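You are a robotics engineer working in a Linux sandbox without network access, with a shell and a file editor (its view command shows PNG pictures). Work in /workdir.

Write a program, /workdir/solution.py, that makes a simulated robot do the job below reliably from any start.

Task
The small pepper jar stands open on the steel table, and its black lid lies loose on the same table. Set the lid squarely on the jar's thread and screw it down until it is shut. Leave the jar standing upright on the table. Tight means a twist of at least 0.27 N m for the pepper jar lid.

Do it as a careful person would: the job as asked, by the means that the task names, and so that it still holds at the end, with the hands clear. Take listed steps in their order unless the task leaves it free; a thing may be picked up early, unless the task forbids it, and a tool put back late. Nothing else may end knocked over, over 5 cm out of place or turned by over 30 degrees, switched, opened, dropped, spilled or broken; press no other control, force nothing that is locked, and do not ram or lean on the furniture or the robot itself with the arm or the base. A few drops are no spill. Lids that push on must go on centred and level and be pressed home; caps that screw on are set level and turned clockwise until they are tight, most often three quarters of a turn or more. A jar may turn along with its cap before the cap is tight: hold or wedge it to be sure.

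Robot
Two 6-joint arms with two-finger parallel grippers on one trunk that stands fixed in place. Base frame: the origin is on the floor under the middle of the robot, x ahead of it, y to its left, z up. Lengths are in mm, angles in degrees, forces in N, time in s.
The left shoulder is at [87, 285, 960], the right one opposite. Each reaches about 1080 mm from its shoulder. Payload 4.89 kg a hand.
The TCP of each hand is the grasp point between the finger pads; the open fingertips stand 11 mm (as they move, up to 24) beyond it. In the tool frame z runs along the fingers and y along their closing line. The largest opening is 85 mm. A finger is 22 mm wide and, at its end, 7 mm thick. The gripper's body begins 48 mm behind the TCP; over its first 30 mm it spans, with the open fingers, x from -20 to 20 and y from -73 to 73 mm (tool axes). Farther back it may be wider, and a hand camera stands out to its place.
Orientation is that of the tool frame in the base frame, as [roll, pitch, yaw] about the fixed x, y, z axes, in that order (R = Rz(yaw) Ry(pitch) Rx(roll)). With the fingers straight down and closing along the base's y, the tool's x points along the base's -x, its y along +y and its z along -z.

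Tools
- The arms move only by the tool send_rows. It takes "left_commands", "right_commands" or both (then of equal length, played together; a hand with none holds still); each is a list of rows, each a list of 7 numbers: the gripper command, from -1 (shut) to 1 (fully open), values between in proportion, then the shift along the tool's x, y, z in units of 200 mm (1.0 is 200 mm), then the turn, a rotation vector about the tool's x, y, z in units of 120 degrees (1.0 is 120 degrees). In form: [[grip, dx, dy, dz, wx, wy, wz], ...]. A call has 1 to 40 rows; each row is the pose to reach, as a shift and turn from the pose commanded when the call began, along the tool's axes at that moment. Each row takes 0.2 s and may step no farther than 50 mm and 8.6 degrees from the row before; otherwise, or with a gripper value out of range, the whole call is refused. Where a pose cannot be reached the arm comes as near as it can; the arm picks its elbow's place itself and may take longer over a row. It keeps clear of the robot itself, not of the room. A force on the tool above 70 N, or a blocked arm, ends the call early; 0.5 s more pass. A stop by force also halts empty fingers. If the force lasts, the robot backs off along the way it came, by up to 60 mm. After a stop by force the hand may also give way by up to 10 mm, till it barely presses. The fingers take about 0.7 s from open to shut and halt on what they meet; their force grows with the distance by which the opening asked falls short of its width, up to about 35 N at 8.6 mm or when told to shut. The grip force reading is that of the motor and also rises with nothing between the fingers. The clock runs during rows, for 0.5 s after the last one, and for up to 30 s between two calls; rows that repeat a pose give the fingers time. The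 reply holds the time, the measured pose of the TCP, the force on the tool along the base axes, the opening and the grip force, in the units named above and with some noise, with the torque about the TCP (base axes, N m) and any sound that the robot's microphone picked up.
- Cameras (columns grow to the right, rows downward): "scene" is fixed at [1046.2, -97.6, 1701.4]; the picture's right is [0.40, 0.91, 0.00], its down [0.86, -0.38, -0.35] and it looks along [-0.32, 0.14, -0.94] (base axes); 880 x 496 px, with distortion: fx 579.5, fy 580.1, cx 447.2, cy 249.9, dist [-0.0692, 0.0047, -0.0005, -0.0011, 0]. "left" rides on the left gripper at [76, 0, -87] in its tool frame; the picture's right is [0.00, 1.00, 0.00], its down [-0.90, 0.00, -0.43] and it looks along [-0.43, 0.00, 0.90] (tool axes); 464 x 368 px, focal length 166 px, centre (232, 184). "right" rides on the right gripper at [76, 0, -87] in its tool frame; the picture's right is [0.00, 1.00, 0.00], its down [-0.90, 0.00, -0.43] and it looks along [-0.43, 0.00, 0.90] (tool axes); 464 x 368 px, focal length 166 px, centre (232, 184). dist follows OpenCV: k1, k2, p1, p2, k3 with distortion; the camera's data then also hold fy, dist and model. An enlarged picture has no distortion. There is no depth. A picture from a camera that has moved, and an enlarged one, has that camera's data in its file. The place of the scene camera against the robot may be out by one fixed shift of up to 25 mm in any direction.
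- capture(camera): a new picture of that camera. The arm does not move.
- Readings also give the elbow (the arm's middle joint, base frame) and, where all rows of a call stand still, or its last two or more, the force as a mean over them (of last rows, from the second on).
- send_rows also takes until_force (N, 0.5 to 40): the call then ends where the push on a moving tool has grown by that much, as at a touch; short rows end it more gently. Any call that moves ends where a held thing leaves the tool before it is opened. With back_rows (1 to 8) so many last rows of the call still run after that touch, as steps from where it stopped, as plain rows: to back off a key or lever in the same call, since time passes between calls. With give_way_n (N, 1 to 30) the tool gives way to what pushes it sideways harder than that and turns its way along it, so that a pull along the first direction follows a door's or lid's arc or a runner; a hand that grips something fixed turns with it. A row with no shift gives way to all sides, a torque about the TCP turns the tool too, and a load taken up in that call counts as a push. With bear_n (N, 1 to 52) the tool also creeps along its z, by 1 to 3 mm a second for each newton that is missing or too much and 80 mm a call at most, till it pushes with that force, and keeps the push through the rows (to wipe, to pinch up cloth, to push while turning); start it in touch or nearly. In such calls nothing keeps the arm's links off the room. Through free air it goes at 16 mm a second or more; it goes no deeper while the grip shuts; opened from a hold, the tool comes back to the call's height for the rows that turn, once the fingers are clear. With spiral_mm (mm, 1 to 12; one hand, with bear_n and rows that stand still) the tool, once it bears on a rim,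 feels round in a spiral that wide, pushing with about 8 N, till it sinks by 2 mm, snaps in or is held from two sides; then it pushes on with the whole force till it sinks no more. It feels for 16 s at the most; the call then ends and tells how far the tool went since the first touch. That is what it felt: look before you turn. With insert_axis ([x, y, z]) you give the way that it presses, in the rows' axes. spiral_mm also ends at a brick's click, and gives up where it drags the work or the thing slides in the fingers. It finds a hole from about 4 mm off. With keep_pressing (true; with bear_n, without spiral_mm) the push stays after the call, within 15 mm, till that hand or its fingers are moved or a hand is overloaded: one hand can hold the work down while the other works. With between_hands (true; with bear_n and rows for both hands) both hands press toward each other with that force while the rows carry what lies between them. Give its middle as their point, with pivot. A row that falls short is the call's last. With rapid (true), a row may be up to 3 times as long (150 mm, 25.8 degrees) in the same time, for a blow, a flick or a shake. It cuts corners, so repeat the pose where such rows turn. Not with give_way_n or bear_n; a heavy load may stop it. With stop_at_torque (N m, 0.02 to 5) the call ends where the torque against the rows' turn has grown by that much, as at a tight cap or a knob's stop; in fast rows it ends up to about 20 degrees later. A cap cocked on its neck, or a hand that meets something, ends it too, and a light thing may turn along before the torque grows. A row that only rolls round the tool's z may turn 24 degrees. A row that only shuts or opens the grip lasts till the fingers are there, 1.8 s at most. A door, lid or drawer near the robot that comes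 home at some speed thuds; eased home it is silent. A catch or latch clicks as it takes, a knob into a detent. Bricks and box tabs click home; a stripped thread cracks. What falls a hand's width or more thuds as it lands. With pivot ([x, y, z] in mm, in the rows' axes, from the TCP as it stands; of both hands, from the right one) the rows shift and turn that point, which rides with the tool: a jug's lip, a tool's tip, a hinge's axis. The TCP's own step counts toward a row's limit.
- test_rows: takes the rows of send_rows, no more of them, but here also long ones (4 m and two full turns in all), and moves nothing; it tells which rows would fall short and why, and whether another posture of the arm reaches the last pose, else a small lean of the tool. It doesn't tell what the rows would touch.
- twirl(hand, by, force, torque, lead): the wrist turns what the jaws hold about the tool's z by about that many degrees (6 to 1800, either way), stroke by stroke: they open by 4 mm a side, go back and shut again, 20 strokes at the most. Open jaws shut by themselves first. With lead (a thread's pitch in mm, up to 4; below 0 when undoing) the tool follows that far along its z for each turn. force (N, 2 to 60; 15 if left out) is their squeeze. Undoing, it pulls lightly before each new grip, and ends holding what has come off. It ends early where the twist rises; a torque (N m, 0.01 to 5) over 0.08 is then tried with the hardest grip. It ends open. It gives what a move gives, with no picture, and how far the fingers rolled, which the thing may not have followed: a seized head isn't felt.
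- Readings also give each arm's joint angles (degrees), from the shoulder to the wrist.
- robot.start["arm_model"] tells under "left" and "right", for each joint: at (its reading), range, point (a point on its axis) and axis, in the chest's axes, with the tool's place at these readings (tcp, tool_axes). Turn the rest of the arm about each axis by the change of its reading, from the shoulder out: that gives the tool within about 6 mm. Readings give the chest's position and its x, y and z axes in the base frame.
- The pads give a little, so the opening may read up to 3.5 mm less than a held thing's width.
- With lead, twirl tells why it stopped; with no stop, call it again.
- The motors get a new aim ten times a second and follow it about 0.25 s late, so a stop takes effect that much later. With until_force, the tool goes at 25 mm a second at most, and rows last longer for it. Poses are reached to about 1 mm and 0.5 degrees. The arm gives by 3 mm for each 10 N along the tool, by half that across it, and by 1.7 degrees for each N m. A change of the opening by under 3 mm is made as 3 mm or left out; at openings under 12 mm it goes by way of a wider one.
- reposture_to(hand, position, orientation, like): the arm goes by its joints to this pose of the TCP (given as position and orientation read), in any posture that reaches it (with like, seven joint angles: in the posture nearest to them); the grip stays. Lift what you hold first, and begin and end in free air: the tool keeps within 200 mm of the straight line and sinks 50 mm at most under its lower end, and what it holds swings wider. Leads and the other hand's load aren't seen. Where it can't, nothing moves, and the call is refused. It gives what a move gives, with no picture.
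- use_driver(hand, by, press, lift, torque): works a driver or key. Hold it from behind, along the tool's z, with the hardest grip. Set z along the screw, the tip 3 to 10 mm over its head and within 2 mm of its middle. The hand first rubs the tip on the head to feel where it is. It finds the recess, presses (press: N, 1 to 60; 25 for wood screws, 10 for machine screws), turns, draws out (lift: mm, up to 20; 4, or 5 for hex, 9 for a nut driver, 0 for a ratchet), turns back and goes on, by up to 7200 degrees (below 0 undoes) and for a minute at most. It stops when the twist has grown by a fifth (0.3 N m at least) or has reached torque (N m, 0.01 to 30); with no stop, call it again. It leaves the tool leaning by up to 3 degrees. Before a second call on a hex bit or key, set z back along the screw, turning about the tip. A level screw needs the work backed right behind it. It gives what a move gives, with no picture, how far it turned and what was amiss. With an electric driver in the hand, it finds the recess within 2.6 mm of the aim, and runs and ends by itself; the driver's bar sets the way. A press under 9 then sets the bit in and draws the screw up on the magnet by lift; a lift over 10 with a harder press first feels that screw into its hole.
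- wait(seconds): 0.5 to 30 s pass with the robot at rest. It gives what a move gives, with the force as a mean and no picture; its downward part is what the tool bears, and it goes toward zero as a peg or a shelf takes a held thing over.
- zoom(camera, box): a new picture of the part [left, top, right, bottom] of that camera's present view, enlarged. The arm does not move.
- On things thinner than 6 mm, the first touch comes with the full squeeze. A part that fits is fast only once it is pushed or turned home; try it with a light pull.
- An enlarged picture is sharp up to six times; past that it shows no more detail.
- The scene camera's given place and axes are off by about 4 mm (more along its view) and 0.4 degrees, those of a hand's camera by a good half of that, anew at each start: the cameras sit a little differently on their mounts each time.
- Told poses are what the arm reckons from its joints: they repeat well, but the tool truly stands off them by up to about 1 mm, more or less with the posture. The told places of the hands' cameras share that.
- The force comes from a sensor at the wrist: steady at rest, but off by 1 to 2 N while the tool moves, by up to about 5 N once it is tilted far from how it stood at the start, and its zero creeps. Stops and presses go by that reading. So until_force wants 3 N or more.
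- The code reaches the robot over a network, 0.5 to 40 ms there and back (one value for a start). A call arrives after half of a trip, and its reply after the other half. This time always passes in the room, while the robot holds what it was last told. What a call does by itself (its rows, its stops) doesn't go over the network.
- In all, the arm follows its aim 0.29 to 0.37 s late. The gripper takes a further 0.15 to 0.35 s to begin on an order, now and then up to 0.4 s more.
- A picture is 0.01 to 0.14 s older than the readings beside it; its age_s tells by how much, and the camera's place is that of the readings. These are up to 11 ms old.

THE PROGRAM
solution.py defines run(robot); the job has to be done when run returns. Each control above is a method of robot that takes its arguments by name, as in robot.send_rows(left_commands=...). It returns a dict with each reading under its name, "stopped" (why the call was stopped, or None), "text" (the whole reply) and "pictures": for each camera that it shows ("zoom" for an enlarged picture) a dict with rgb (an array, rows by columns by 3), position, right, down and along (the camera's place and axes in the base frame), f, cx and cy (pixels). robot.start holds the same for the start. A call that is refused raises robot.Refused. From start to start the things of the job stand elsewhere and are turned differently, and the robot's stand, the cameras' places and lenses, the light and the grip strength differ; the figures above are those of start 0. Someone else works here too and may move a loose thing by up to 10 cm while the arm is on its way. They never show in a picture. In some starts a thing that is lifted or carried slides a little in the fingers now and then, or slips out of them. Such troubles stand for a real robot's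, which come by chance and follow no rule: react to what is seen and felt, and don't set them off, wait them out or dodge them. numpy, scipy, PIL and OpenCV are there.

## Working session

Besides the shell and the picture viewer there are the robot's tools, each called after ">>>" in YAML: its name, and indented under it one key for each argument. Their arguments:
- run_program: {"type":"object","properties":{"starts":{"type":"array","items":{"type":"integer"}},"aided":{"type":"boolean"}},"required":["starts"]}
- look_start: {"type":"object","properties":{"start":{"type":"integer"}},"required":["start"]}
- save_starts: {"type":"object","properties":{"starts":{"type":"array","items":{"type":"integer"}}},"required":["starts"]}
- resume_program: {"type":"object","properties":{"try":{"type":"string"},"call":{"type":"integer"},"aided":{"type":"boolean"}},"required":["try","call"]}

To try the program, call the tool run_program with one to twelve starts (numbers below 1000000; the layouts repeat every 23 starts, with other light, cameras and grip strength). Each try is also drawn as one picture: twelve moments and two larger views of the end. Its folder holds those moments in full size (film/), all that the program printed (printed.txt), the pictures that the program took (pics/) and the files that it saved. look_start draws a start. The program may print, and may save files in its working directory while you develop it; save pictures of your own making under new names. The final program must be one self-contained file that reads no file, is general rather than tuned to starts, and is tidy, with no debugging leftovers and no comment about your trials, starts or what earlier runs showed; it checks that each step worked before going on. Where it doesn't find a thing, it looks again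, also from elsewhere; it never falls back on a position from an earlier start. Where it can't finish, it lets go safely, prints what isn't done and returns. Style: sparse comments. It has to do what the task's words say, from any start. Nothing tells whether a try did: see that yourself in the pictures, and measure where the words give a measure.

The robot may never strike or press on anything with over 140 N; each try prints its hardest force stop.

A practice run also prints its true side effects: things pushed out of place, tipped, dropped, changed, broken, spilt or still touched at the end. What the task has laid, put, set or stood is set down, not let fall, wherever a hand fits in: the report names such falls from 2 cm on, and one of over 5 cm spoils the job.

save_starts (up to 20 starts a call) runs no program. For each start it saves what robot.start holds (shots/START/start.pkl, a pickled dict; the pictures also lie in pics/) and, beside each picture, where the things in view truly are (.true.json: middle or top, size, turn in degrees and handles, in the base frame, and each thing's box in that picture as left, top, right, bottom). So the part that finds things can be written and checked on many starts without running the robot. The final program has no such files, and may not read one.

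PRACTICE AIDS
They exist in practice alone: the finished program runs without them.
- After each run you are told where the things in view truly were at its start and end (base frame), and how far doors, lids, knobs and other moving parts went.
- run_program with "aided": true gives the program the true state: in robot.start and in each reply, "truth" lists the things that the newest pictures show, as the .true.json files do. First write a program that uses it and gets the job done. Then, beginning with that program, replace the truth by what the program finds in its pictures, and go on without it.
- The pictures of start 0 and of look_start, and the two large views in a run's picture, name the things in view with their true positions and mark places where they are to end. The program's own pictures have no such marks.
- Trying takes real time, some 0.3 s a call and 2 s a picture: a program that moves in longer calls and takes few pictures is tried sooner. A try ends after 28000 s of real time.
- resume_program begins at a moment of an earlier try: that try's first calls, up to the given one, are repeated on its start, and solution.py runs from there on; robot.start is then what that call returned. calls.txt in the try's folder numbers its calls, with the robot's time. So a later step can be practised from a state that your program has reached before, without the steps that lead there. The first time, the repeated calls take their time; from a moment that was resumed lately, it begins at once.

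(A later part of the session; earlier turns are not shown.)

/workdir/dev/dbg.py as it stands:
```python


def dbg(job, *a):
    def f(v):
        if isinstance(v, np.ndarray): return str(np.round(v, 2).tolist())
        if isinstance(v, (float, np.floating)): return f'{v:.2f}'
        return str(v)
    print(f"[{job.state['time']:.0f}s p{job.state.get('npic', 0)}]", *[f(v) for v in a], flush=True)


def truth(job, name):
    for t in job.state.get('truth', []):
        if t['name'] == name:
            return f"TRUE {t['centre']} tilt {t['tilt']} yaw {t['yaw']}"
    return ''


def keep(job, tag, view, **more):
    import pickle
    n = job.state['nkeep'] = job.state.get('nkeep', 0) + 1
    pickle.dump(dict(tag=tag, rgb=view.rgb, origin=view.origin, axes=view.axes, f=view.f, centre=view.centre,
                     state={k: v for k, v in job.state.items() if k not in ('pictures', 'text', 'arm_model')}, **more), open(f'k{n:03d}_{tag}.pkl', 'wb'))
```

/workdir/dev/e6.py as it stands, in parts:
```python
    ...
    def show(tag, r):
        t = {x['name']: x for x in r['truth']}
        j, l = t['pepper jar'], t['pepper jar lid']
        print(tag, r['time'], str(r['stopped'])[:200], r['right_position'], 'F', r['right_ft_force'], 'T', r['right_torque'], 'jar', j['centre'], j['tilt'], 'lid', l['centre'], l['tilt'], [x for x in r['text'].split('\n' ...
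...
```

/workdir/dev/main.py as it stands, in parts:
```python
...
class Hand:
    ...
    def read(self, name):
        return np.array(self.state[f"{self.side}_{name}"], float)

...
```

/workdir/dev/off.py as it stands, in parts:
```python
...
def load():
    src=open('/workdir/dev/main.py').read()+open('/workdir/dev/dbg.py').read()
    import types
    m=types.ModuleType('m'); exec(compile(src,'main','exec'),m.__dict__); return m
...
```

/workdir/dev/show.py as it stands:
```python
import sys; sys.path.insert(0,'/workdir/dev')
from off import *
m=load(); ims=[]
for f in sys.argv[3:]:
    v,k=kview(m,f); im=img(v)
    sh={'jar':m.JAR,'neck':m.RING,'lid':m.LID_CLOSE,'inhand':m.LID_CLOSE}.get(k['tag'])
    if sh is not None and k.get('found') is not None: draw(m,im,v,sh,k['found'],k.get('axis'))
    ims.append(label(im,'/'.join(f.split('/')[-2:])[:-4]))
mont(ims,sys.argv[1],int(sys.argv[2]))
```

>>> run_program:
  starts: [0,1,2,3,5,6,7,8]
  aided: true

```text
start 0: the program ran to its end; ended at 169 s after 105 calls; force stops 0; side effects: none; picture: runs/012_start0/film.png
truly, at the start (base frame, mm): pepper jar middle [1030.0, 169.0, 777.0], turned 125.0 degrees; rice wine bottle middle [1020.0, 346.0, 870.0], turned 0.0 degrees; rice wine bottle middle [1034.0, 518.0, 890.0], turned 0.0 degrees
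truly, at the end (base frame, mm): pepper jar middle [805.0, 38.0, 777.0], turned 98.0 degrees; pepper jar lid middle [805.0, 38.0, 829.0], turned 94.0 degrees; rice wine bottle middle [1020.0, 346.0, 870.0], turned 0.0 degrees
6] 43.7 34.6 TRUE [1000.0, -120.0, 728.0] tilt 0 yaw 0.0
[94s p19] put lid [904.3, -161.1, 745.5] 43.7 TRUE [910.0, -160.0, 728.0] tilt 1 yaw 0.0
[101s p20] see lid [908.5, -159.35, 718.27] 0.84 0.84 TRUE [909.0, -160.0, 728.0] tilt 0 yaw 0.0
[103s p21] see lid [908.76, -159.84, 718.52] 0.71 0.79 TRUE [909.0, -160.0, 728.0] tilt 0 yaw 0.0
[109s p21] pinch 17.06 0 [908.6, -160.0, 743.2] 43.7 34.5 TRUE [910.0, -160.0, 728.0] tilt 0 yaw 0.0
[115s p21] route right 2 16.52 [804.33, 39.36, 870.5]
[120s p22] in hand [-0.7, -0.19, 24.55] [0.02, 0.0, -1.0] 0.75 0.85 world [805.23, 39.22, 846.55] TRUE [805.0, 39.0, 856.0] tilt 0 yaw -2.0
[122s p22] above [-0.31, 0.16, 118.05] TRUE [804.0, 39.0, 848.0] tilt 0 yaw -2.0 TRUE [805.0, 38.0, 777.0] tilt 0 yaw 98.0
[126s p22] touch [-0.11, -0.04, 102.85] TRUE [805.0, 39.0, 832.0] tilt 0 yaw -2.0
[129s p23] on jar ring [1.31, -0.4, 3.16] 0.98 1.00 lid [-0.28, -0.02, 103.08] 0.61 0.73 0.85 TRUE [805.0, 39.0, 832.0] tilt 0 yaw -2.0
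[145s p23] screw 70.10 0.01 [-0.6, 0.6, -0.3] 848.00 -0.03 49.7 None TRUE [805.0, 39.0, 832.0] tilt 0 yaw -72.0 TRUE [805.0, 39.0, 777.0] tilt 0 yaw 98.0
[147s p23] screw 140.00 0.02 [0.0, 0.0, 2.9] 847.30 -0.05 49.7 None TRUE [805.0, 39.0, 831.0] tilt 0 yaw -142.0 TRUE [805.0, 39.0, 777.0] tilt 0 yaw 98.0
[150s p23] screw 210.20 -0.01 [2.9, -0.4, -0.2] 846.40 0.02 49.7 None TRUE [804.0, 39.0, 830.0] tilt 0 yaw 148.0 TRUE [804.0, 39.0, 777.0] tilt 0 yaw 98.0
[152s p23] screw 230.20 0.04 [0.7, -1.6, 0.1] 846.20 0.04 49.7 None TRUE [804.0, 39.0, 830.0] tilt 0 yaw 128.0 TRUE [804.0, 39.0, 777.0] tilt 0 yaw 98.0
[155s p23] screw 249.60 0.15 [1.3, -1.8, -0.1] 846.00 -0.15 49.7 None TRUE [804.0, 39.0, 830.0] tilt 0 yaw 109.0 TRUE [804.0, 39.0, 777.0] tilt 0 yaw 98.0
[157s p23] screw 253.90 0.28 [1.2, -1.4, 0.3] 846.00 -0.30 49.7 None TRUE [804.0, 39.0, 830.0] tilt 0 yaw 104.0 TRUE [804.0, 39.0, 777.0] tilt 0 yaw 98.0
[158s p23] screw 257.40 0.34 [0.1, -1.3, -0.2] 845.90 -0.36 49.7 None TRUE [805.0, 39.0, 830.0] tilt 0 yaw 101.0 TRUE [805.0, 39.0, 777.0] tilt 0 yaw 98.0
[159s p23] screw 261.30 0.42 [0.3, -1.0, 0.2] 845.90 -0.40 49.7 None TRUE [804.0, 39.0, 829.0] tilt 0 yaw 97.0 TRUE [804.0, 39.0, 777.0] tilt 0 yaw 98.0
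[161s p23] screw 265.40 0.48 [0.9, -1.9, 0.3] 845.90 -0.45 49.7 None TRUE [805.0, 39.0, 829.0] tilt 0 yaw 93.0 TRUE [805.0, 39.0, 777.0] tilt 0 yaw 97.0
[164s p24] on jar ring [1.25, -0.37, 3.24] 0.99 1.00 lid [-0.78, -0.02, 100.17] 0.15 0.67 0.83 TRUE [805.0, 39.0, 829.0] tilt 0 yaw 94.0

start 1: the program ran to its end; ended at 157 s after 96 calls; force stops 0; side effects: none; picture: runs/012_start1/film.png
truly, at the start (base frame, mm): pepper jar middle [1020.0, -10.0, 777.0], turned 94.0 degrees; pepper jar lid middle [950.0, -70.0, 728.0], turned 0.0 degrees
truly, at the end (base frame, mm): pepper jar middle [814.0, 40.0, 777.0], turned 112.0 degrees; pepper jar lid middle [814.0, 40.0, 829.0], turned 95.0 degrees
43.6 29.9 TRUE [950.0, -71.0, 728.0] tilt 0 yaw 0.0
[88s p18] put lid [886.0, -101.3, 746.2] 43.6 TRUE [890.0, -100.0, 728.0] tilt 0 yaw 0.0
[95s p19] see lid [888.77, -100.25, 717.7] 0.84 0.90 TRUE [889.0, -100.0, 728.0] tilt 0 yaw 0.0
[97s p20] see lid [888.87, -99.99, 718.83] 0.74 0.84 TRUE [889.0, -100.0, 728.0] tilt 0 yaw 0.0
[102s p20] pinch 21.10 0 [888.8, -99.4, 743.4] 43.2 29.8 TRUE [889.0, -99.0, 728.0] tilt 0 yaw -1.0
[108s p20] route right 2 16.41 [813.78, 40.66, 870.5]
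[113s p21] in hand [-0.82, 0.44, 24.71] [0.02, 0.0, -1.0] 0.71 0.93 world [814.54, 41.63, 845.99] TRUE [814.0, 41.0, 855.0] tilt 0 yaw -1.0
[114s p21] above [0.32, -0.14, 118.09] TRUE [814.0, 40.0, 847.0] tilt 0 yaw -1.0 TRUE [814.0, 40.0, 777.0] tilt 0 yaw 112.0
[118s p21] touch [-0.18, 0.16, 102.99] TRUE [814.0, 40.0, 832.0] tilt 0 yaw -1.0
[121s p22] on jar ring [-3.65, 1.5, 0.97] 0.99 1.00 lid [-0.38, -0.0, 103.02] 0.39 0.77 0.85 TRUE [814.0, 40.0, 832.0] tilt 0 yaw -1.0
[133s p22] screw 70.10 0.00 [0.0, -2.5, 0.1] 848.00 -0.44 51.6 None TRUE [814.0, 41.0, 832.0] tilt 0 yaw -71.0 TRUE [814.0, 41.0, 777.0] tilt 0 yaw 112.0
[136s p22] screw 139.60 0.02 [0.3, -1.7, 0.0] 847.00 -0.48 51.6 None TRUE [814.0, 40.0, 831.0] tilt 0 yaw -140.0 TRUE [814.0, 40.0, 777.0] tilt 0 yaw 112.0
[138s p22] screw 209.80 0.01 [-2.0, -2.0, 0.5] 846.20 -0.41 51.6 None TRUE [814.0, 41.0, 830.0] tilt 0 yaw 150.0 TRUE [814.0, 40.0, 777.0] tilt 0 yaw 112.0
[141s p22] screw 229.90 0.01 [-2.5, -0.4, 0.0] 846.00 -0.33 51.6 None TRUE [814.0, 40.0, 830.0] tilt 0 yaw 129.0 TRUE [814.0, 40.0, 777.0] tilt 0 yaw 112.0
[144s p22] screw 249.70 0.17 [0.3, 0.0, 0.4] 845.70 -0.57 51.6 None TRUE [814.0, 40.0, 830.0] tilt 0 yaw 110.0 TRUE [814.0, 40.0, 777.0] tilt 0 yaw 112.0
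[145s p22] screw 253.40 0.27 [-0.3, -0.8, 0.0] 845.70 -0.65 51.6 None TRUE [814.0, 40.0, 830.0] tilt 0 yaw 106.0 TRUE [814.0, 40.0, 777.0] tilt 0 yaw 111.0
[146s p22] screw 257.20 0.34 [-0.2, -0.7, -0.1] 845.70 -0.71 51.6 None TRUE [814.0, 40.0, 829.0] tilt 0 yaw 102.0 TRUE [814.0, 40.0, 777.0] tilt 0 yaw 111.0
[148s p22] screw 261.10 0.40 [0.5, 0.0, 0.1] 845.90 -0.80 51.6 None TRUE [814.0, 40.0, 829.0] tilt 0 yaw 98.0 TRUE [814.0, 40.0, 777.0] tilt 0 yaw 111.0
[149s p22] screw 265.00 0.50 [0.3, -0.5, -0.1] 845.90 -0.86 51.6 None TRUE [814.0, 40.0, 829.0] tilt 0 yaw 94.0 TRUE [814.0, 40.0, 777.0] tilt 0 yaw 111.0
[153s p23] on jar ring [-3.91, 1.39, 0.87] 0.99 1.00 lid [-0.32, -0.04, 99.96] 0.38 0.73 0.83 TRUE [814.0, 40.0, 829.0] tilt 0 yaw 95.0

start 2: the program ran to its end; ended at 170 s after 103 calls; force stops 0; side effects: none; picture: runs/012_start2/film.png
truly, at the start (base frame, mm): pepper jar middle [773.0, 258.0, 777.0], turned 56.0 degrees; rice wine bottle middle [832.0, 520.0, 870.0], turned 0.0 degrees; rice wine bottle middle [846.0, 692.0, 890.0], turned 0.0 degrees
truly, at the end (base frame, mm): pepper jar middle [751.0, 121.0, 777.0], turned 68.0 degrees; pepper jar lid middle [751.0, 121.0, 829.0], turned 100.0 degrees; rice wine bottle middle [832.0, 520.0, 870.0], turned 0.0 degrees
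0.0
[78s p18] see lid [950.01, -119.89, 718.38] 0.87 0.94 TRUE [950.0, -120.0, 728.0] tilt 0 yaw 0.0
[84s p18] pinch 18.63 10 [947.4, -120.8, 745.0] 43.5 40.0 TRUE [950.0, -120.0, 728.0] tilt 0 yaw 0.0
[90s p18] put lid [907.6, -160.7, 745.3] 43.5 TRUE [910.0, -160.0, 728.0] tilt 1 yaw 0.0
[97s p19] see lid [909.16, -159.83, 720.36] 0.86 0.78 TRUE [910.0, -160.0, 728.0] tilt 0 yaw 0.0
[99s p20] see lid [909.68, -159.7, 718.89] 0.79 0.84 TRUE [910.0, -160.0, 728.0] tilt 0 yaw 0.0
[105s p20] pinch 17.01 0 [910.0, -159.5, 744.4] 43.5 39.1 TRUE [910.0, -160.0, 728.0] tilt 0 yaw 0.0
[112s p20] route right 2 16.47 [751.58, 121.02, 870.5]
[117s p21] in hand [-0.24, 0.13, 26.06] [0.03, 0.0, -1.0] 0.73 0.86 world [751.81, 120.81, 844.54] TRUE [752.0, 121.0, 854.0] tilt 1 yaw 0.0
[120s p21] above [0.11, 0.37, 117.74] TRUE [752.0, 121.0, 847.0] tilt 0 yaw 0.0 TRUE [752.0, 121.0, 777.0] tilt 0 yaw 68.0
[124s p21] touch [-0.09, -0.53, 102.74] TRUE [752.0, 121.0, 832.0] tilt 0 yaw 0.0
[127s p22] on jar ring [1.64, 0.08, -1.1] 0.99 1.00 lid [-0.34, -0.01, 103.0] 0.44 0.75 0.81 TRUE [752.0, 121.0, 832.0] tilt 0 yaw 0.0
[146s p22] screw 69.90 0.03 [0.2, -0.1, 0.4] 847.70 0.07 50.5 None TRUE [752.0, 121.0, 832.0] tilt 0 yaw -70.0 TRUE [752.0, 121.0, 777.0] tilt 0 yaw 68.0
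[149s p22] screw 139.90 0.04 [-0.2, -0.2, 0.4] 846.60 0.06 50.5 None TRUE [752.0, 120.0, 831.0] tilt 0 yaw -140.0 TRUE [752.0, 121.0, 777.0] tilt 0 yaw 68.0
[152s p22] screw 209.90 0.03 [0.9, 0.8, 0.3] 846.20 0.12 50.5 None TRUE [751.0, 120.0, 830.0] tilt 1 yaw 150.0 TRUE [751.0, 120.0, 777.0] tilt 0 yaw 68.0
[154s p22] screw 229.70 0.04 [0.6, 0.7, 0.6] 845.90 0.04 50.5 None TRUE [751.0, 120.0, 830.0] tilt 0 yaw 130.0 TRUE [751.0, 120.0, 777.0] tilt 0 yaw 68.0
[157s p22] screw 249.50 0.20 [0.1, 0.4, 0.6] 845.70 -0.06 50.5 None TRUE [752.0, 120.0, 830.0] tilt 0 yaw 110.0 TRUE [752.0, 120.0, 777.0] tilt 0 yaw 67.0
[158s p22] screw 253.40 0.28 [0.1, 0.6, 0.8] 845.50 -0.18 50.5 None TRUE [752.0, 120.0, 830.0] tilt 0 yaw 107.0 TRUE [752.0, 120.0, 777.0] tilt 0 yaw 67.0
[160s p22] screw 257.20 0.35 [-0.2, -0.1, 0.8] 845.40 -0.23 50.5 None TRUE [752.0, 120.0, 829.0] tilt 0 yaw 103.0 TRUE [752.0, 120.0, 777.0] tilt 0 yaw 67.0
[161s p22] screw 261.20 0.43 [-0.1, 0.3, 0.6] 845.40 -0.29 50.5 None TRUE [751.0, 120.0, 829.0] tilt 0 yaw 99.0 TRUE [752.0, 120.0, 777.0] tilt 0 yaw 67.0
[165s p23] on jar ring [1.7, 0.12, -1.03] 0.99 1.00 lid [-0.63, -0.09, 100.08] 0.36 0.78 0.86 TRUE [752.0, 121.0, 829.0] tilt 0 yaw 100.0

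start 3: the program ran to its end; ended at 171 s after 100 calls; force stops 0; side effects: none; picture: runs/012_start3/film.png
truly, at the start (base frame, mm): pepper jar middle [776.0, 133.0, 777.0], turned -113.0 degrees; rice wine bottle middle [847.0, 396.0, 870.0], turned 0.0 degrees; rice wine bottle middle [861.0, 568.0, 890.0], turned 0.0 degrees
truly, at the end (base frame, mm): pepper jar middle [786.0, 82.0, 777.0], turned -98.0 degrees; pepper jar lid middle [786.0, 82.0, 829.0], turned 95.0 degrees; rice wine bottle middle [847.0, 396.0, 870.0], turned 0.0 degrees
85 TRUE [892.0, -98.0, 728.0] tilt 0 yaw 0.0
[98s p20] see lid [890.41, -99.29, 722.76] 0.75 0.84 TRUE [892.0, -98.0, 728.0] tilt 0 yaw 0.0
[105s p20] pinch 21.12 0 [890.1, -99.3, 743.8] 43.8 37.5 TRUE [892.0, -98.0, 728.0] tilt 0 yaw 0.0
[111s p20] route right 2 16.54 [787.03, 80.68, 870.5]
[117s p21] in hand [0.02, -0.01, 20.34] [-0.04, -0.0, -1.0] 0.75 0.77 world [787.06, 80.65, 850.46] TRUE [789.0, 82.0, 855.0] tilt 0 yaw 0.0
[118s p21] above [-0.04, 0.0, 117.96] TRUE [789.0, 82.0, 842.0] tilt 0 yaw 0.0 TRUE [787.0, 81.0, 777.0] tilt 0 yaw -97.0
[120s p21] touch [-0.24, 0.2, 116.56] TRUE [789.0, 82.0, 841.0] tilt 0 yaw 0.0
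[126s p21] SPIRAL [-3.04, 0.4, 108.06] stopped in row 4 (right hand): it sank and bears again, or is held from two sides; the commanded pose is now the measured one TRUE [786.0, 82.0, 832.0] tilt 0 yaw 0.0
[130s p22] on jar ring [-2.02, -2.72, 3.97] 0.98 1.00 lid [-0.28, -0.03, 102.9] 0.24 0.74 0.87 TRUE [786.0, 82.0, 832.0] tilt 0 yaw 0.0
[146s p22] screw 69.80 0.04 [-0.7, 2.4, 1.9] 848.30 0.30 51.1 None TRUE [787.0, 81.0, 832.0] tilt 0 yaw -70.0 TRUE [787.0, 81.0, 777.0] tilt 0 yaw -98.0
[148s p22] screw 140.00 0.04 [-2.9, 2.1, 2.7] 847.60 0.29 51.1 None TRUE [787.0, 81.0, 831.0] tilt 0 yaw -140.0 TRUE [787.0, 81.0, 777.0] tilt 0 yaw -98.0
[151s p22] screw 210.00 0.05 [-2.1, 2.2, 1.8] 846.80 0.24 51.1 None TRUE [787.0, 81.0, 830.0] tilt 0 yaw 150.0 TRUE [787.0, 81.0, 777.0] tilt 0 yaw -98.0
[154s p22] screw 230.20 0.05 [-3.3, 2.4, 2.5] 846.60 0.21 51.1 None TRUE [787.0, 81.0, 830.0] tilt 0 yaw 129.0 TRUE [787.0, 81.0, 777.0] tilt 0 yaw -98.0
[156s p22] screw 249.70 0.21 [-2.3, 3.1, 3.6] 846.40 0.04 51.1 None TRUE [787.0, 81.0, 830.0] tilt 0 yaw 110.0 TRUE [787.0, 81.0, 777.0] tilt 0 yaw -98.0
[158s p22] screw 253.80 0.28 [-1.1, 3.9, 3.1] 846.40 -0.03 51.1 None TRUE [787.0, 81.0, 830.0] tilt 0 yaw 106.0 TRUE [787.0, 81.0, 777.0] tilt 0 yaw -98.0
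[159s p22] screw 257.70 0.35 [-0.7, 2.4, 1.3] 846.30 -0.08 51.1 None TRUE [787.0, 81.0, 829.0] tilt 0 yaw 102.0 TRUE [787.0, 81.0, 777.0] tilt 0 yaw -98.0
[161s p22] screw 261.40 0.42 [-0.6, 2.5, 0.8] 846.30 -0.15 51.1 None TRUE [787.0, 81.0, 829.0] tilt 0 yaw 98.0 TRUE [787.0, 81.0, 777.0] tilt 0 yaw -98.0
[162s p22] screw 265.40 0.50 [-0.9, 2.9, 0.7] 846.20 -0.28 51.1 None TRUE [787.0, 81.0, 829.0] tilt 0 yaw 94.0 TRUE [787.0, 81.0, 777.0] tilt 0 yaw -99.0
[166s p23] on jar ring [-2.05, -2.69, 3.85] 0.98 1.00 lid [-1.5, 0.24, 99.98] 0.88 0.70 0.65 TRUE [786.0, 82.0, 829.0] tilt 0 yaw 95.0

start 5: the program ran to its end; ended at 159 s after 96 calls; force stops 0; side effects: none; picture: runs/012_start5/film.png
truly, at the start (base frame, mm): pepper jar middle [819.0, -90.0, 777.0], turned 60.0 degrees; rice wine bottle middle [875.0, 396.0, 870.0], turned 0.0 degrees; pepper jar lid middle [900.0, -70.0, 728.0], turned 0.0 degrees
truly, at the end (base frame, mm): pepper jar middle [731.0, -21.0, 777.0], turned 81.0 degrees; pepper jar lid middle [731.0, -21.0, 829.0], turned 96.0 degrees; rice wine bottle middle [875.0, 396.0, 870.0], turned 0.0 degrees
32.7 TRUE [900.0, -70.0, 728.0] tilt 0 yaw 0.0
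[86s p18] put lid [868.1, -81.0, 745.0] 43.7 TRUE [871.0, -80.0, 728.0] tilt 0 yaw 0.0
[93s p19] see lid [869.79, -79.74, 717.69] 0.87 0.80 TRUE [870.0, -80.0, 728.0] tilt 0 yaw 0.0
[95s p20] see lid [869.69, -80.25, 718.4] 0.77 0.82 TRUE [870.0, -80.0, 728.0] tilt 0 yaw 0.0
[101s p20] pinch 22.74 0 [869.4, -80.6, 743.7] 43.3 32.4 TRUE [871.0, -80.0, 728.0] tilt 0 yaw 0.0
[107s p20] route right 0 14.47 [730.31, -21.04, 870.5]
[108s p21] in hand [-0.11, -0.08, 24.84] [-0.04, -0.0, -1.0] 0.75 0.86 world [730.59, -21.31, 845.36] TRUE [731.0, -21.0, 854.0] tilt 1 yaw 0.0
[110s p21] above [0.03, 0.01, 117.86] TRUE [731.0, -21.0, 847.0] tilt 0 yaw 0.0 TRUE [731.0, -21.0, 777.0] tilt 0 yaw 80.0
[113s p21] touch [-0.07, -0.39, 103.16] TRUE [731.0, -21.0, 832.0] tilt 0 yaw 0.0
[116s p22] on jar ring [-3.49, -1.76, 2.87] 0.99 1.00 lid [-0.2, -0.03, 102.76] 0.36 0.78 0.89 TRUE [731.0, -21.0, 832.0] tilt 0 yaw 0.0
[134s p22] screw 69.90 0.02 [1.3, 0.7, 0.8] 847.80 -0.48 51.7 None TRUE [731.0, -22.0, 832.0] tilt 1 yaw -70.0 TRUE [731.0, -21.0, 777.0] tilt 0 yaw 80.0
[137s p22] screw 140.10 0.02 [2.1, 1.6, 0.0] 847.10 -0.50 51.7 None TRUE [730.0, -22.0, 831.0] tilt 1 yaw -140.0 TRUE [730.0, -21.0, 777.0] tilt 0 yaw 80.0
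[139s p22] screw 210.00 0.01 [3.1, -1.0, -0.1] 846.30 -0.49 51.7 None TRUE [730.0, -21.0, 830.0] tilt 0 yaw 150.0 TRUE [730.0, -21.0, 777.0] tilt 0 yaw 81.0
[142s p22] screw 229.90 0.02 [3.6, -1.7, 0.6] 846.10 -0.47 51.7 None TRUE [730.0, -21.0, 830.0] tilt 0 yaw 130.0 TRUE [730.0, -21.0, 777.0] tilt 0 yaw 81.0
[145s p22] screw 249.60 0.19 [3.2, -2.2, 0.5] 845.90 -0.64 51.7 None TRUE [730.0, -21.0, 830.0] tilt 0 yaw 110.0 TRUE [730.0, -21.0, 777.0] tilt 0 yaw 80.0
[146s p22] screw 253.40 0.27 [3.5, -1.5, 0.5] 845.90 -0.72 51.7 None TRUE [730.0, -21.0, 830.0] tilt 0 yaw 107.0 TRUE [730.0, -21.0, 777.0] tilt 0 yaw 80.0
[148s p22] screw 257.30 0.34 [3.6, -1.9, 0.4] 845.90 -0.83 51.7 None TRUE [730.0, -21.0, 830.0] tilt 0 yaw 103.0 TRUE [730.0, -21.0, 777.0] tilt 0 yaw 80.0
[149s p22] screw 261.30 0.42 [2.7, -2.6, 0.5] 845.80 -0.83 51.7 None TRUE [730.0, -21.0, 829.0] tilt 0 yaw 99.0 TRUE [730.0, -21.0, 777.0] tilt 0 yaw 80.0
[151s p22] screw 265.10 0.50 [2.3, -2.7, 0.8] 845.80 -0.90 51.7 None TRUE [730.0, -21.0, 829.0] tilt 0 yaw 95.0 TRUE [730.0, -21.0, 777.0] tilt 0 yaw 80.0
[154s p23] on jar ring [-3.28, -1.67, 2.44] 0.99 1.00 lid [0.08, -0.04, 99.8] 0.86 0.70 0.83 TRUE [731.0, -21.0, 829.0] tilt 0 yaw 96.0

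start 6: the program ran to its end; ended at 163 s after 98 calls; force stops 0; side effects: none; picture: runs/012_start6/film.png
truly, at the start (base frame, mm): pepper jar middle [715.0, 88.0, 777.0], turned 128.0 degrees; rice wine bottle middle [820.0, 396.0, 870.0], turned 0.0 degrees; rice wine bottle middle [834.0, 568.0, 890.0], turned 0.0 degrees; pepper jar lid middle [900.0, -70.0, 728.0], turned 0.0 degrees
truly, at the end (base frame, mm): pepper jar middle [713.0, 85.0, 777.0], turned 149.0 degrees; pepper jar lid middle [713.0, 85.0, 829.0], turned 96.0 degrees; rice wine bottle middle [820.0, 396.0, 870.0], turned 0.0 degrees
6, -71.9, 744.9] 43.2 35.9 TRUE [900.0, -70.0, 728.0] tilt 0 yaw 0.0
[84s p18] put lid [887.5, -100.8, 745.3] 43.2 TRUE [890.0, -99.0, 728.0] tilt 0 yaw 0.0
[90s p19] see lid [889.08, -100.18, 717.98] 0.88 0.86 TRUE [890.0, -99.0, 728.0] tilt 0 yaw 0.0
[92s p20] see lid [889.02, -100.07, 719.26] 0.80 0.82 TRUE [890.0, -99.0, 728.0] tilt 0 yaw 0.0
[99s p20] pinch 21.09 0 [889.1, -100.2, 743.0] 43.2 35.5 TRUE [890.0, -99.0, 728.0] tilt 0 yaw 0.0
[106s p20] route right 2 16.41 [713.1, 84.98, 870.5]
[111s p21] in hand [-0.92, -0.12, 24.29] [0.02, 0.0, -1.0] 0.75 0.95 world [713.77, 84.99, 846.12] TRUE [714.0, 86.0, 856.0] tilt 0 yaw 0.0
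[116s p21] above [0.61, 0.34, 117.31] TRUE [713.0, 86.0, 847.0] tilt 0 yaw 0.0 TRUE [713.0, 85.0, 777.0] tilt 0 yaw 149.0
[119s p21] touch [0.31, -0.36, 103.11] TRUE [713.0, 85.0, 832.0] tilt 0 yaw 0.0
[123s p22] on jar ring [0.42, 0.68, 2.26] 0.99 1.00 lid [-0.11, -0.04, 102.88] 0.56 0.77 0.89 TRUE [713.0, 85.0, 832.0] tilt 0 yaw 0.0
[137s p22] screw 70.00 0.03 [0.7, 0.4, 0.1] 847.30 0.16 51.2 None TRUE [713.0, 85.0, 832.0] tilt 0 yaw -70.0 TRUE [713.0, 85.0, 777.0] tilt 0 yaw 149.0
[140s p22] screw 140.20 0.03 [1.6, 0.7, 0.3] 846.90 0.23 51.2 None TRUE [713.0, 85.0, 831.0] tilt 0 yaw -141.0 TRUE [713.0, 85.0, 777.0] tilt 0 yaw 149.0
[143s p22] screw 210.20 0.00 [0.2, -1.5, 3.2] 846.10 0.20 51.2 None TRUE [713.0, 85.0, 830.0] tilt 0 yaw 149.0 TRUE [713.0, 86.0, 777.0] tilt 0 yaw 149.0
[145s p22] screw 230.10 0.02 [1.4, -0.7, 0.0] 845.90 0.21 51.2 None TRUE [713.0, 86.0, 830.0] tilt 0 yaw 130.0 TRUE [713.0, 86.0, 777.0] tilt 0 yaw 149.0
[148s p22] screw 249.70 0.19 [1.7, -0.6, 0.3] 845.60 0.01 51.2 None TRUE [713.0, 85.0, 830.0] tilt 0 yaw 110.0 TRUE [713.0, 85.0, 777.0] tilt 0 yaw 149.0
[150s p22] screw 253.80 0.24 [2.3, -1.2, 0.1] 845.60 -0.06 51.2 None TRUE [713.0, 86.0, 830.0] tilt 0 yaw 106.0 TRUE [713.0, 86.0, 777.0] tilt 0 yaw 149.0
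[152s p22] screw 257.60 0.34 [2.7, -1.3, -0.1] 845.60 -0.15 51.2 None TRUE [713.0, 86.0, 829.0] tilt 0 yaw 102.0 TRUE [713.0, 85.0, 777.0] tilt 0 yaw 148.0
[153s p22] screw 261.20 0.42 [2.8, -1.4, 0.7] 845.60 -0.24 51.2 None TRUE [713.0, 86.0, 829.0] tilt 0 yaw 98.0 TRUE [713.0, 85.0, 777.0] tilt 0 yaw 148.0
[154s p22] screw 265.10 0.47 [2.4, -1.7, 0.4] 845.50 -0.24 51.2 None TRUE [713.0, 85.0, 829.0] tilt 0 yaw 95.0 TRUE [713.0, 85.0, 777.0] tilt 0 yaw 148.0
[158s p23] on jar ring [0.46, 0.68, 2.27] 0.99 0.98 lid [-1.01, 0.04, 100.15] 0.73 0.76 0.85 TRUE [713.0, 85.0, 829.0] tilt 0 yaw 96.0

start 7: the program ran to its end; ended at 73 s after 55 calls; force stops 0; side effects: none; picture: runs/012_start7/film.png
truly, at the start (base frame, mm): pepper jar middle [857.0, 141.0, 777.0], turned 174.0 degrees; rice wine bottle middle [832.0, 562.0, 870.0], turned 0.0 degrees; rice wine bottle middle [846.0, 735.0, 890.0], turned 0.0 degrees; pepper jar lid middle [950.0, -70.0, 728.0], turned 0.0 degrees
truly, at the end (base frame, mm): pepper jar middle [857.0, 141.0, 777.0], turned 174.0 degrees; pepper jar lid middle [950.0, -70.0, 728.0], turned 0.0 degrees; rice wine bottle middle [832.0, 562.0, 870.0], turned 0.0 degrees
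[11s p8] survey jar [855.0, 145.0, 720.0] 0.63 TRUE [857.0, 141.0, 777.0] tilt 0 yaw 174.0
[11s p8] survey lid [945.0, -65.0, 720.0] 0.92 next 0.52 
[11s p8] edges [(-674, 0.94), (340, 0.58)]
[11s p8] bottle [820.0, 555.0, 720.0] 0.53
[11s p8] bottle [845.0, 745.0, 720.0] 0.45
[11s p8] no bottle [755.0, 660.0, 720.0] 0.26
[11s p8] plan left [([855.0, 145.0], -19), ([822.0, 112.0], -12), ([790.0, 80.0], -5)]
[30s p9] see jar [869.67, 139.1, 720.0] 0.80 0.61 TRUE [857.0, 141.0, 777.0] tilt 0 yaw 174.0
[31s p9] plan left [([870.0, 139.0], -19), ([830.0, 110.0], -12), ([790.0, 80.0], -5)]
[34s p10] see jar [869.1, 139.74, 720.0] 0.75 0.57 TRUE [857.0, 141.0, 777.0] tilt 0 yaw 174.0
[36s p11] see jar [850.9, 145.43, 720.0] 0.46 0.61 TRUE [857.0, 141.0, 777.0] tilt 0 yaw 174.0
[38s p11] plan left [([851.0, 145.0], -19), ([820.0, 113.0], -12), ([790.0, 80.0], -5)]
[41s p12] see jar [839.06, 148.65, 720.0] 0.54 0.48 TRUE [857.0, 141.0, 777.0] tilt 0 yaw 174.0
[43s p13] see jar [850.51, 145.61, 720.0] 0.48 0.59 TRUE [857.0, 141.0, 777.0] tilt 0 yaw 174.0
[46s p13] plan left [([851.0, 146.0], -19), ([820.0, 113.0], -12), ([790.0, 80.0], -5)]
[48s p14] see jar [839.52, 149.96, 720.0] 0.55 0.37 TRUE [857.0, 141.0, 777.0] tilt 0 yaw 174.0
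[50s p15] search near [870.51, 138.11, 720.0] 0.88
[50s p15] plan left [([871.0, 138.0], -19), ([830.0, 109.0], -12), ([790.0, 80.0], -5)]
[53s p16] see jar [869.56, 140.09, 720.0] 0.77 0.61 TRUE [857.0, 141.0, 777.0] tilt 0 yaw 174.0
[55s p17] see jar [881.17, 129.93, 720.0] 0.48 0.54 TRUE [857.0, 141.0, 777.0] tilt 0 yaw 174.0
[57s p17] plan left [([881.0, 130.0], -19), ([836.0, 105.0], -12), ([790.0, 80.0], -5)]
[60s p18] see jar [868.07, 140.3, 720.0] 0.74 0.57 TRUE [857.0, 141.0, 777.0] tilt 0 yaw 174.0
[61s p18] plan left [([868.0, 140.0], -19), ([829.0, 110.0], -12), ([790.0, 80.0], -5)]
[64s p19] see jar [869.36, 139.75, 720.0] 0.77 0.57 TRUE [857.0, 141.0, 777.0] tilt 0 yaw 174.0
[66s p20] see jar [881.14, 130.47, 720.0] 0.46 0.43 TRUE [857.0, 141.0, 777.0] tilt 0 yaw 174.0
[69s p20] plan left [([881.0, 130.0], -19), ([836.0, 105.0], -12), ([790.0, 80.0], -5)]
[72s p21] see jar [868.02, 140.3, 720.0] 0.73 0.63 TRUE [857.0, 141.0, 777.0] tilt 0 yaw 174.0
Not done: the jar could not be held.

start 8: the program ran to its end; ended at 233 s after 153 calls; force stops 0; side effects: none; picture: runs/012_start8/film.png
truly, at the start (base frame, mm): pepper jar middle [740.0, 285.0, 777.0], turned 47.0 degrees; rice wine bottle middle [832.0, 461.0, 870.0], turned 0.0 degrees; pepper jar lid middle [950.0, -70.0, 728.0], turned 0.0 degrees; rice wine bottle middle [846.0, 634.0, 890.0], turned 0.0 degrees
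truly, at the end (base frame, mm): pepper jar middle [728.0, 163.0, 777.0], turned 103.0 degrees; pepper jar lid middle [728.0, 163.0, 829.0], turned 100.0 degrees; rice wine bottle middle [832.0, 461.0, 870.0], turned 0.0 degrees
[886.7, -101.2, 745.6] 43.7 TRUE [893.0, -99.0, 728.0] tilt 0 yaw 0.0
[161s p33] see lid [890.81, -99.48, 721.76] 0.84 0.89 TRUE [893.0, -99.0, 728.0] tilt 0 yaw 0.0
[163s p34] see lid [890.37, -99.51, 721.94] 0.71 0.83 TRUE [893.0, -99.0, 728.0] tilt 0 yaw 0.0
[169s p34] pinch 21.11 0 [891.1, -99.7, 744.0] 43.7 35.4 TRUE [893.0, -99.0, 728.0] tilt 0 yaw 0.0
[176s p34] route right 2 16.52 [726.22, 163.66, 870.5]
[182s p35] in hand [-0.5, 0.13, 22.29] [0.02, 0.0, -1.0] 0.73 0.90 world [725.99, 164.08, 848.01] TRUE [727.0, 164.0, 854.0] tilt 0 yaw 0.0
[186s p35] above [-0.5, 0.05, 118.01] TRUE [727.0, 164.0, 844.0] tilt 0 yaw 0.0 TRUE [728.0, 162.0, 777.0] tilt 0 yaw 103.0
[187s p35] touch [0.5, 0.55, 114.51] TRUE [728.0, 164.0, 841.0] tilt 0 yaw 0.0
[192s p35] SPIRAL [-0.3, -0.85, 106.21] stopped in row 4 (right hand): it sank and bears again, or is held from two sides; the commanded pose is now the measured one TRUE [727.0, 163.0, 832.0] tilt 0 yaw 0.0
[195s p36] on jar ring [-0.96, -0.62, 4.11] 0.98 1.00 lid [-0.45, -0.02, 102.98] 0.31 0.73 0.84 TRUE [727.0, 163.0, 832.0] tilt 0 yaw 0.0
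[209s p36] screw 70.00 0.07 [0.0, -0.3, 2.4] 848.30 -0.29 50.0 None TRUE [727.0, 163.0, 832.0] tilt 0 yaw -70.0 TRUE [727.0, 163.0, 777.0] tilt 0 yaw 103.0
[212s p36] screw 139.80 0.05 [1.4, -1.7, 2.8] 847.70 -0.28 50.0 None TRUE [727.0, 163.0, 831.0] tilt 0 yaw -140.0 TRUE [727.0, 163.0, 777.0] tilt 0 yaw 103.0
[214s p36] screw 210.00 0.06 [3.5, -1.4, 3.1] 846.60 -0.23 50.0 None TRUE [727.0, 164.0, 830.0] tilt 1 yaw 150.0 TRUE [727.0, 163.0, 777.0] tilt 1 yaw 103.0
[217s p36] screw 229.90 0.07 [0.6, -2.8, 3.6] 846.40 -0.27 50.0 None TRUE [727.0, 164.0, 830.0] tilt 1 yaw 130.0 TRUE [727.0, 163.0, 777.0] tilt 1 yaw 103.0
[220s p36] screw 249.90 0.23 [1.4, -3.3, 2.2] 846.20 -0.42 50.0 None TRUE [727.0, 164.0, 830.0] tilt 1 yaw 110.0 TRUE [727.0, 163.0, 777.0] tilt 1 yaw 103.0
[221s p36] screw 253.60 0.30 [1.6, -3.0, 2.5] 846.10 -0.48 50.0 None TRUE [727.0, 164.0, 830.0] tilt 0 yaw 106.0 TRUE [727.0, 163.0, 777.0] tilt 0 yaw 103.0
[223s p36] screw 257.20 0.37 [3.2, -2.3, 2.9] 846.10 -0.62 50.0 None TRUE [727.0, 164.0, 830.0] tilt 1 yaw 103.0 TRUE [727.0, 163.0, 777.0] tilt 0 yaw 103.0
[224s p36] screw 261.00 0.45 [0.8, -3.0, 3.5] 846.10 -0.64 50.0 None TRUE [727.0, 164.0, 830.0] tilt 1 yaw 99.0 TRUE [727.0, 163.0, 777.0] tilt 0 yaw 103.0
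[228s p37] on jar ring [-0.85, -0.73, 4.19] 0.98 0.98 lid [-0.56, -0.08, 100.07] 0.11 0.70 0.77 TRUE [727.0, 163.0, 829.0] tilt 0 yaw 100.0
```

```bash
cd /workdir
python3 - <<'E'
s=open('dev/dbg.py').read()
s=s.replace("""*[f(v) for v in a], flush=True)""","""*[f(v) for v in a], flush=True, file=open('log.txt', 'a'))""")
open('dev/dbg.py','w').write(s)
E
grep -H "neck\|axis\|SLIP\|STOP\|search" runs/012*/printed.txt | cut -c10-150; sed -n 1,45p runs/012_start8/printed.txt | cut -c1-140; python3 dev/show.py dev/a.png 4 runs/012_start7/k00[5-8]* runs/012_start3/k*neck* runs/012_start8/k*neck*
```

```text
start0/printed.txt:[72s p15] neck [802.96, 40.54, 723.09] 0.76 0.94 TRUE [805.0, 39.0, 777.0] tilt 0 yaw 98.0
start0/printed.txt:[75s p16] neck [805.89, 38.45, 723.92] 0.82 0.82 TRUE [805.0, 39.0, 777.0] tilt 0 yaw 98.0
start0/printed.txt:[75s p16] axis [804.33, 39.36, 720.0] bias [1.44, -1.09, 3.51]
start1/printed.txt:[66s p14] neck [812.52, 42.6, 722.42] 0.76 0.90 TRUE [814.0, 40.0, 777.0] tilt 0 yaw 112.0
start1/printed.txt:[69s p15] neck [815.35, 38.95, 723.4] 0.69 0.93 TRUE [814.0, 40.0, 777.0] tilt 0 yaw 112.0
start1/printed.txt:[69s p15] axis [813.78, 40.66, 720.0] bias [2.18, -0.79, 2.91]
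start2/printed.txt:[68s p14] neck [751.47, 122.89, 722.69] 0.71 0.90 TRUE [752.0, 121.0, 777.0] tilt 0 yaw 67.0
start2/printed.txt:[71s p15] neck [752.02, 119.2, 723.88] 0.71 0.99 TRUE [752.0, 121.0, 777.0] tilt 0 yaw 67.0
start2/printed.txt:[71s p15] axis [751.58, 121.02, 720.0] bias [1.8, 0.52, 3.28]
start3/printed.txt:[65s p14] neck [786.77, 82.59, 724.95] 0.77 0.90 TRUE [787.0, 81.0, 777.0] tilt 0 yaw -97.0
start3/printed.txt:[68s p15] neck [787.62, 78.85, 717.79] 0.79 0.61 TRUE [787.0, 81.0, 777.0] tilt 0 yaw -97.0
start3/printed.txt:[68s p15] axis [787.03, 80.68, 720.0] bias [1.91, 0.26, 1.37]
start5/printed.txt:[60s p14] neck [730.34, -16.77, 719.34] 0.70 0.88 TRUE [731.0, -21.0, 777.0] tilt 0 yaw 80.0
start5/printed.txt:[63s p15] neck [731.03, -25.25, 719.93] 0.72 0.96 TRUE [731.0, -21.0, 777.0] tilt 0 yaw 80.0
start5/printed.txt:[63s p15] axis [730.31, -21.04, 720.0] bias [4.19, 0.83, -0.37]
start6/printed.txt:[61s p14] neck [714.12, 85.92, 720.72] 0.80 0.92 TRUE [713.0, 85.0, 777.0] tilt 0 yaw 149.0
start6/printed.txt:[64s p15] neck [712.27, 83.87, 722.04] 0.79 0.90 TRUE [713.0, 85.0, 777.0] tilt 0 yaw 149.0
start6/printed.txt:[64s p15] axis [713.1, 84.98, 720.0] bias [0.58, 1.26, 1.38]
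start7/printed.txt:[50s p15] search near [870.51, 138.11, 720.0] 0.88
start8/printed.txt:[132s p28] neck [726.74, 164.47, 715.93] 0.72 0.64 TRUE [728.0, 162.0, 777.0] tilt 0 yaw 103.0
start8/printed.txt:[135s p29] neck [725.86, 162.77, 724.19] 0.74 0.93 TRUE [728.0, 162.0, 777.0] tilt 0 yaw 103.0
start8/printed.txt:[135s p29] axis [726.22, 163.66, 720.0] bias [0.55, 0.78, 0.06]
[10s p8] survey jar [740.0, 285.0, 720.0] 0.71 TRUE [740.0, 285.0, 777.0] tilt 0 yaw 47.0
[10s p8] survey lid [945.0, -70.0, 720.0] 0.92 next 0.53 
[10s p8] edges [(-673, 0.94), (335, 0.53)]
[10s p8] bottle [830.0, 460.0, 720.0] 0.55
[10s p8] bottle [840.0, 630.0, 720.0] 0.42
[10s p8] no bottle [1195.0, -235.0, 720.0] 0.25
[10s p8] plan left [([740.0, 285.0], -11), ([735.0, 222.0], -6), ([730.0, 160.0], -1)]
[28s p9] see jar [747.11, 284.03, 720.0] 0.82 0.63 TRUE [740.0, 285.0, 777.0] tilt 0 yaw 47.0
[30s p10] see jar [750.64, 285.15, 720.0] 0.71 0.48 TRUE [740.0, 285.0, 777.0] tilt 0 yaw 47.0
[32s p11] see jar [746.9, 285.76, 720.0] 0.59 0.61 TRUE [740.0, 285.0, 777.0] tilt 0 yaw 47.0
[34s p12] see jar [744.02, 286.24, 720.0] 0.48 0.57 TRUE [740.0, 285.0, 777.0] tilt 0 yaw 47.0
[38s p12] grip jar 51.4 35.7 [0.3, 1.1, 3.3] TRUE [741.0, 287.0, 777.0] tilt 0 yaw 48.0
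[44s p12] carried [724.7, 161.0, 781.2] 51.4 TRUE [727.0, 161.0, 782.0] tilt 0 yaw 58.0
[46s p12] down [725.8, 160.3, 776.2] TRUE [728.0, 160.0, 777.0] tilt 0 yaw 58.0
[48s p13] see jar [717.17, 161.3, 720.0] 0.46 0.46 TRUE [728.0, 160.0, 777.0] tilt 0 yaw 58.0
[52s p13] plan left [([717.0, 161.0], -21), ([724.0, 161.0], -11), ([730.0, 160.0], -1)]
[55s p14] see jar [734.8, 158.23, 720.0] 0.69 0.80 TRUE [728.0, 160.0, 777.0] tilt 0 yaw 58.0
[57s p14] plan left [([735.0, 158.0], -21), ([732.0, 159.0], -11), ([730.0, 160.0], -1)]
[59s p15] see jar [734.01, 158.06, 720.0] 0.79 0.72 TRUE [728.0, 160.0, 777.0] tilt 0 yaw 58.0
[62s p16] see jar [738.47, 158.34, 720.0] 0.61 0.61 TRUE [728.0, 160.0, 777.0] tilt 0 yaw 58.0
[63s p17] see jar [732.93, 155.17, 720.0] 0.58 0.67 TRUE [728.0, 160.0, 777.0] tilt 0 yaw 58.0
[65s p18] see jar [731.89, 161.3, 720.0] 0.46 0.59 TRUE [728.0, 160.0, 777.0] tilt 0 yaw 58.0
[70s p18] grip jar 50.7 35.6 [0.9, 0.3, 3.7] TRUE [729.0, 162.0, 777.0] tilt 0 yaw 59.0
[74s p18] carried [724.8, 160.1, 782.4] 50.7 TRUE [727.0, 160.0, 783.0] tilt 0 yaw 79.0
[76s p18] down [725.2, 159.6, 776.0] TRUE [727.0, 159.0, 777.0] tilt 0 yaw 79.0
[78s p19] see jar [716.91, 160.61, 720.0] 0.45 0.54 TRUE [727.0, 159.0, 777.0] tilt 0 yaw 79.0
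[83s p19] plan left [([717.0, 161.0], -22), ([723.0, 160.0], -11), ([730.0, 160.0], -1)]
[86s p20] see jar [734.85, 157.11, 720.0] 0.66 0.80 TRUE [727.0, 159.0, 777.0] tilt 0 yaw 79.0
[87s p20] plan left [([735.0, 157.0], -21), ([732.0, 159.0], -11), ([730.0, 160.0], -1)]
[90s p21] see jar [734.08, 157.44, 720.0] 0.80 0.76 TRUE [727.0, 159.0, 777.0] tilt 0 yaw 79.0
[92s p22] see jar [742.21, 150.34, 720.0] 0.61 0.57 TRUE [727.0, 159.0, 777.0] tilt 0 yaw 79.0
[94s p22] plan left [([742.0, 150.0], -22), ([736.0, 155.0], -11), ([730.0, 160.0], -1)]
[97s p23] see jar [733.68, 157.87, 720.0] 0.78 0.76 TRUE [727.0, 159.0, 777.0] tilt 0 yaw 79.0
[99s p24] see jar [736.92, 157.33, 720.0] 0.62 0.57 TRUE [727.0, 159.0, 777.0] tilt 0 yaw 79.0
[101s p25] see jar [733.11, 154.09, 720.0] 0.60 0.59 TRUE [727.0, 159.0, 777.0] tilt 0 yaw 79.0
[102s p26] see jar [731.86, 160.48, 720.0] 0.40 0.54 TRUE [727.0, 159.0, 777.0] tilt 0 yaw 79.0
[110s p26] grip jar 50.0 35.6 [1.0, 0.7, 4.0] TRUE [729.0, 162.0, 777.0] tilt 0 yaw 81.0
[114s p26] carried [725.2, 160.1, 781.7] 50.0 TRUE [727.0, 160.0, 783.0] tilt 0 yaw 101.0
[116s p26] down [725.6, 159.9, 775.6] TRUE [727.0, 160.0, 777.0] tilt 0 yaw 101.0
[118s p27] see jar [732.21, 162.21, 720.0] 0.44 0.48 TRUE [727.0, 160.0, 777.0] tilt 0 yaw 101.0
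[122s p27] grip jar 49.6 35.3 [-0.7, 1.3, 3.8] TRUE [728.0, 162.0, 777.0] tilt 0 yaw 103.0
[132s p28] neck [726.74, 164.47, 715.93] 0.72 0.64 TRUE [728.0, 162.0, 777.0] tilt 0 yaw 103.0
[135s p29] neck [725.86, 162.77, 724.19] 0.74 0.93 TRUE [728.0, 162.0, 777.0] tilt 0 yaw 103.0
[135s p29] axis [726.22, 163.66, 720.0] bias [0.55, 0.78, 0.06]
[135s p30] on jar ring [-0.89, -1.42, 4.41] 0.95 1.00 lid [1.55, 2.33, 98.14] 4.45 0.35 0.37 TRUE [950.0, -70.0, 728.0] tilt 0 yaw 0.0
```

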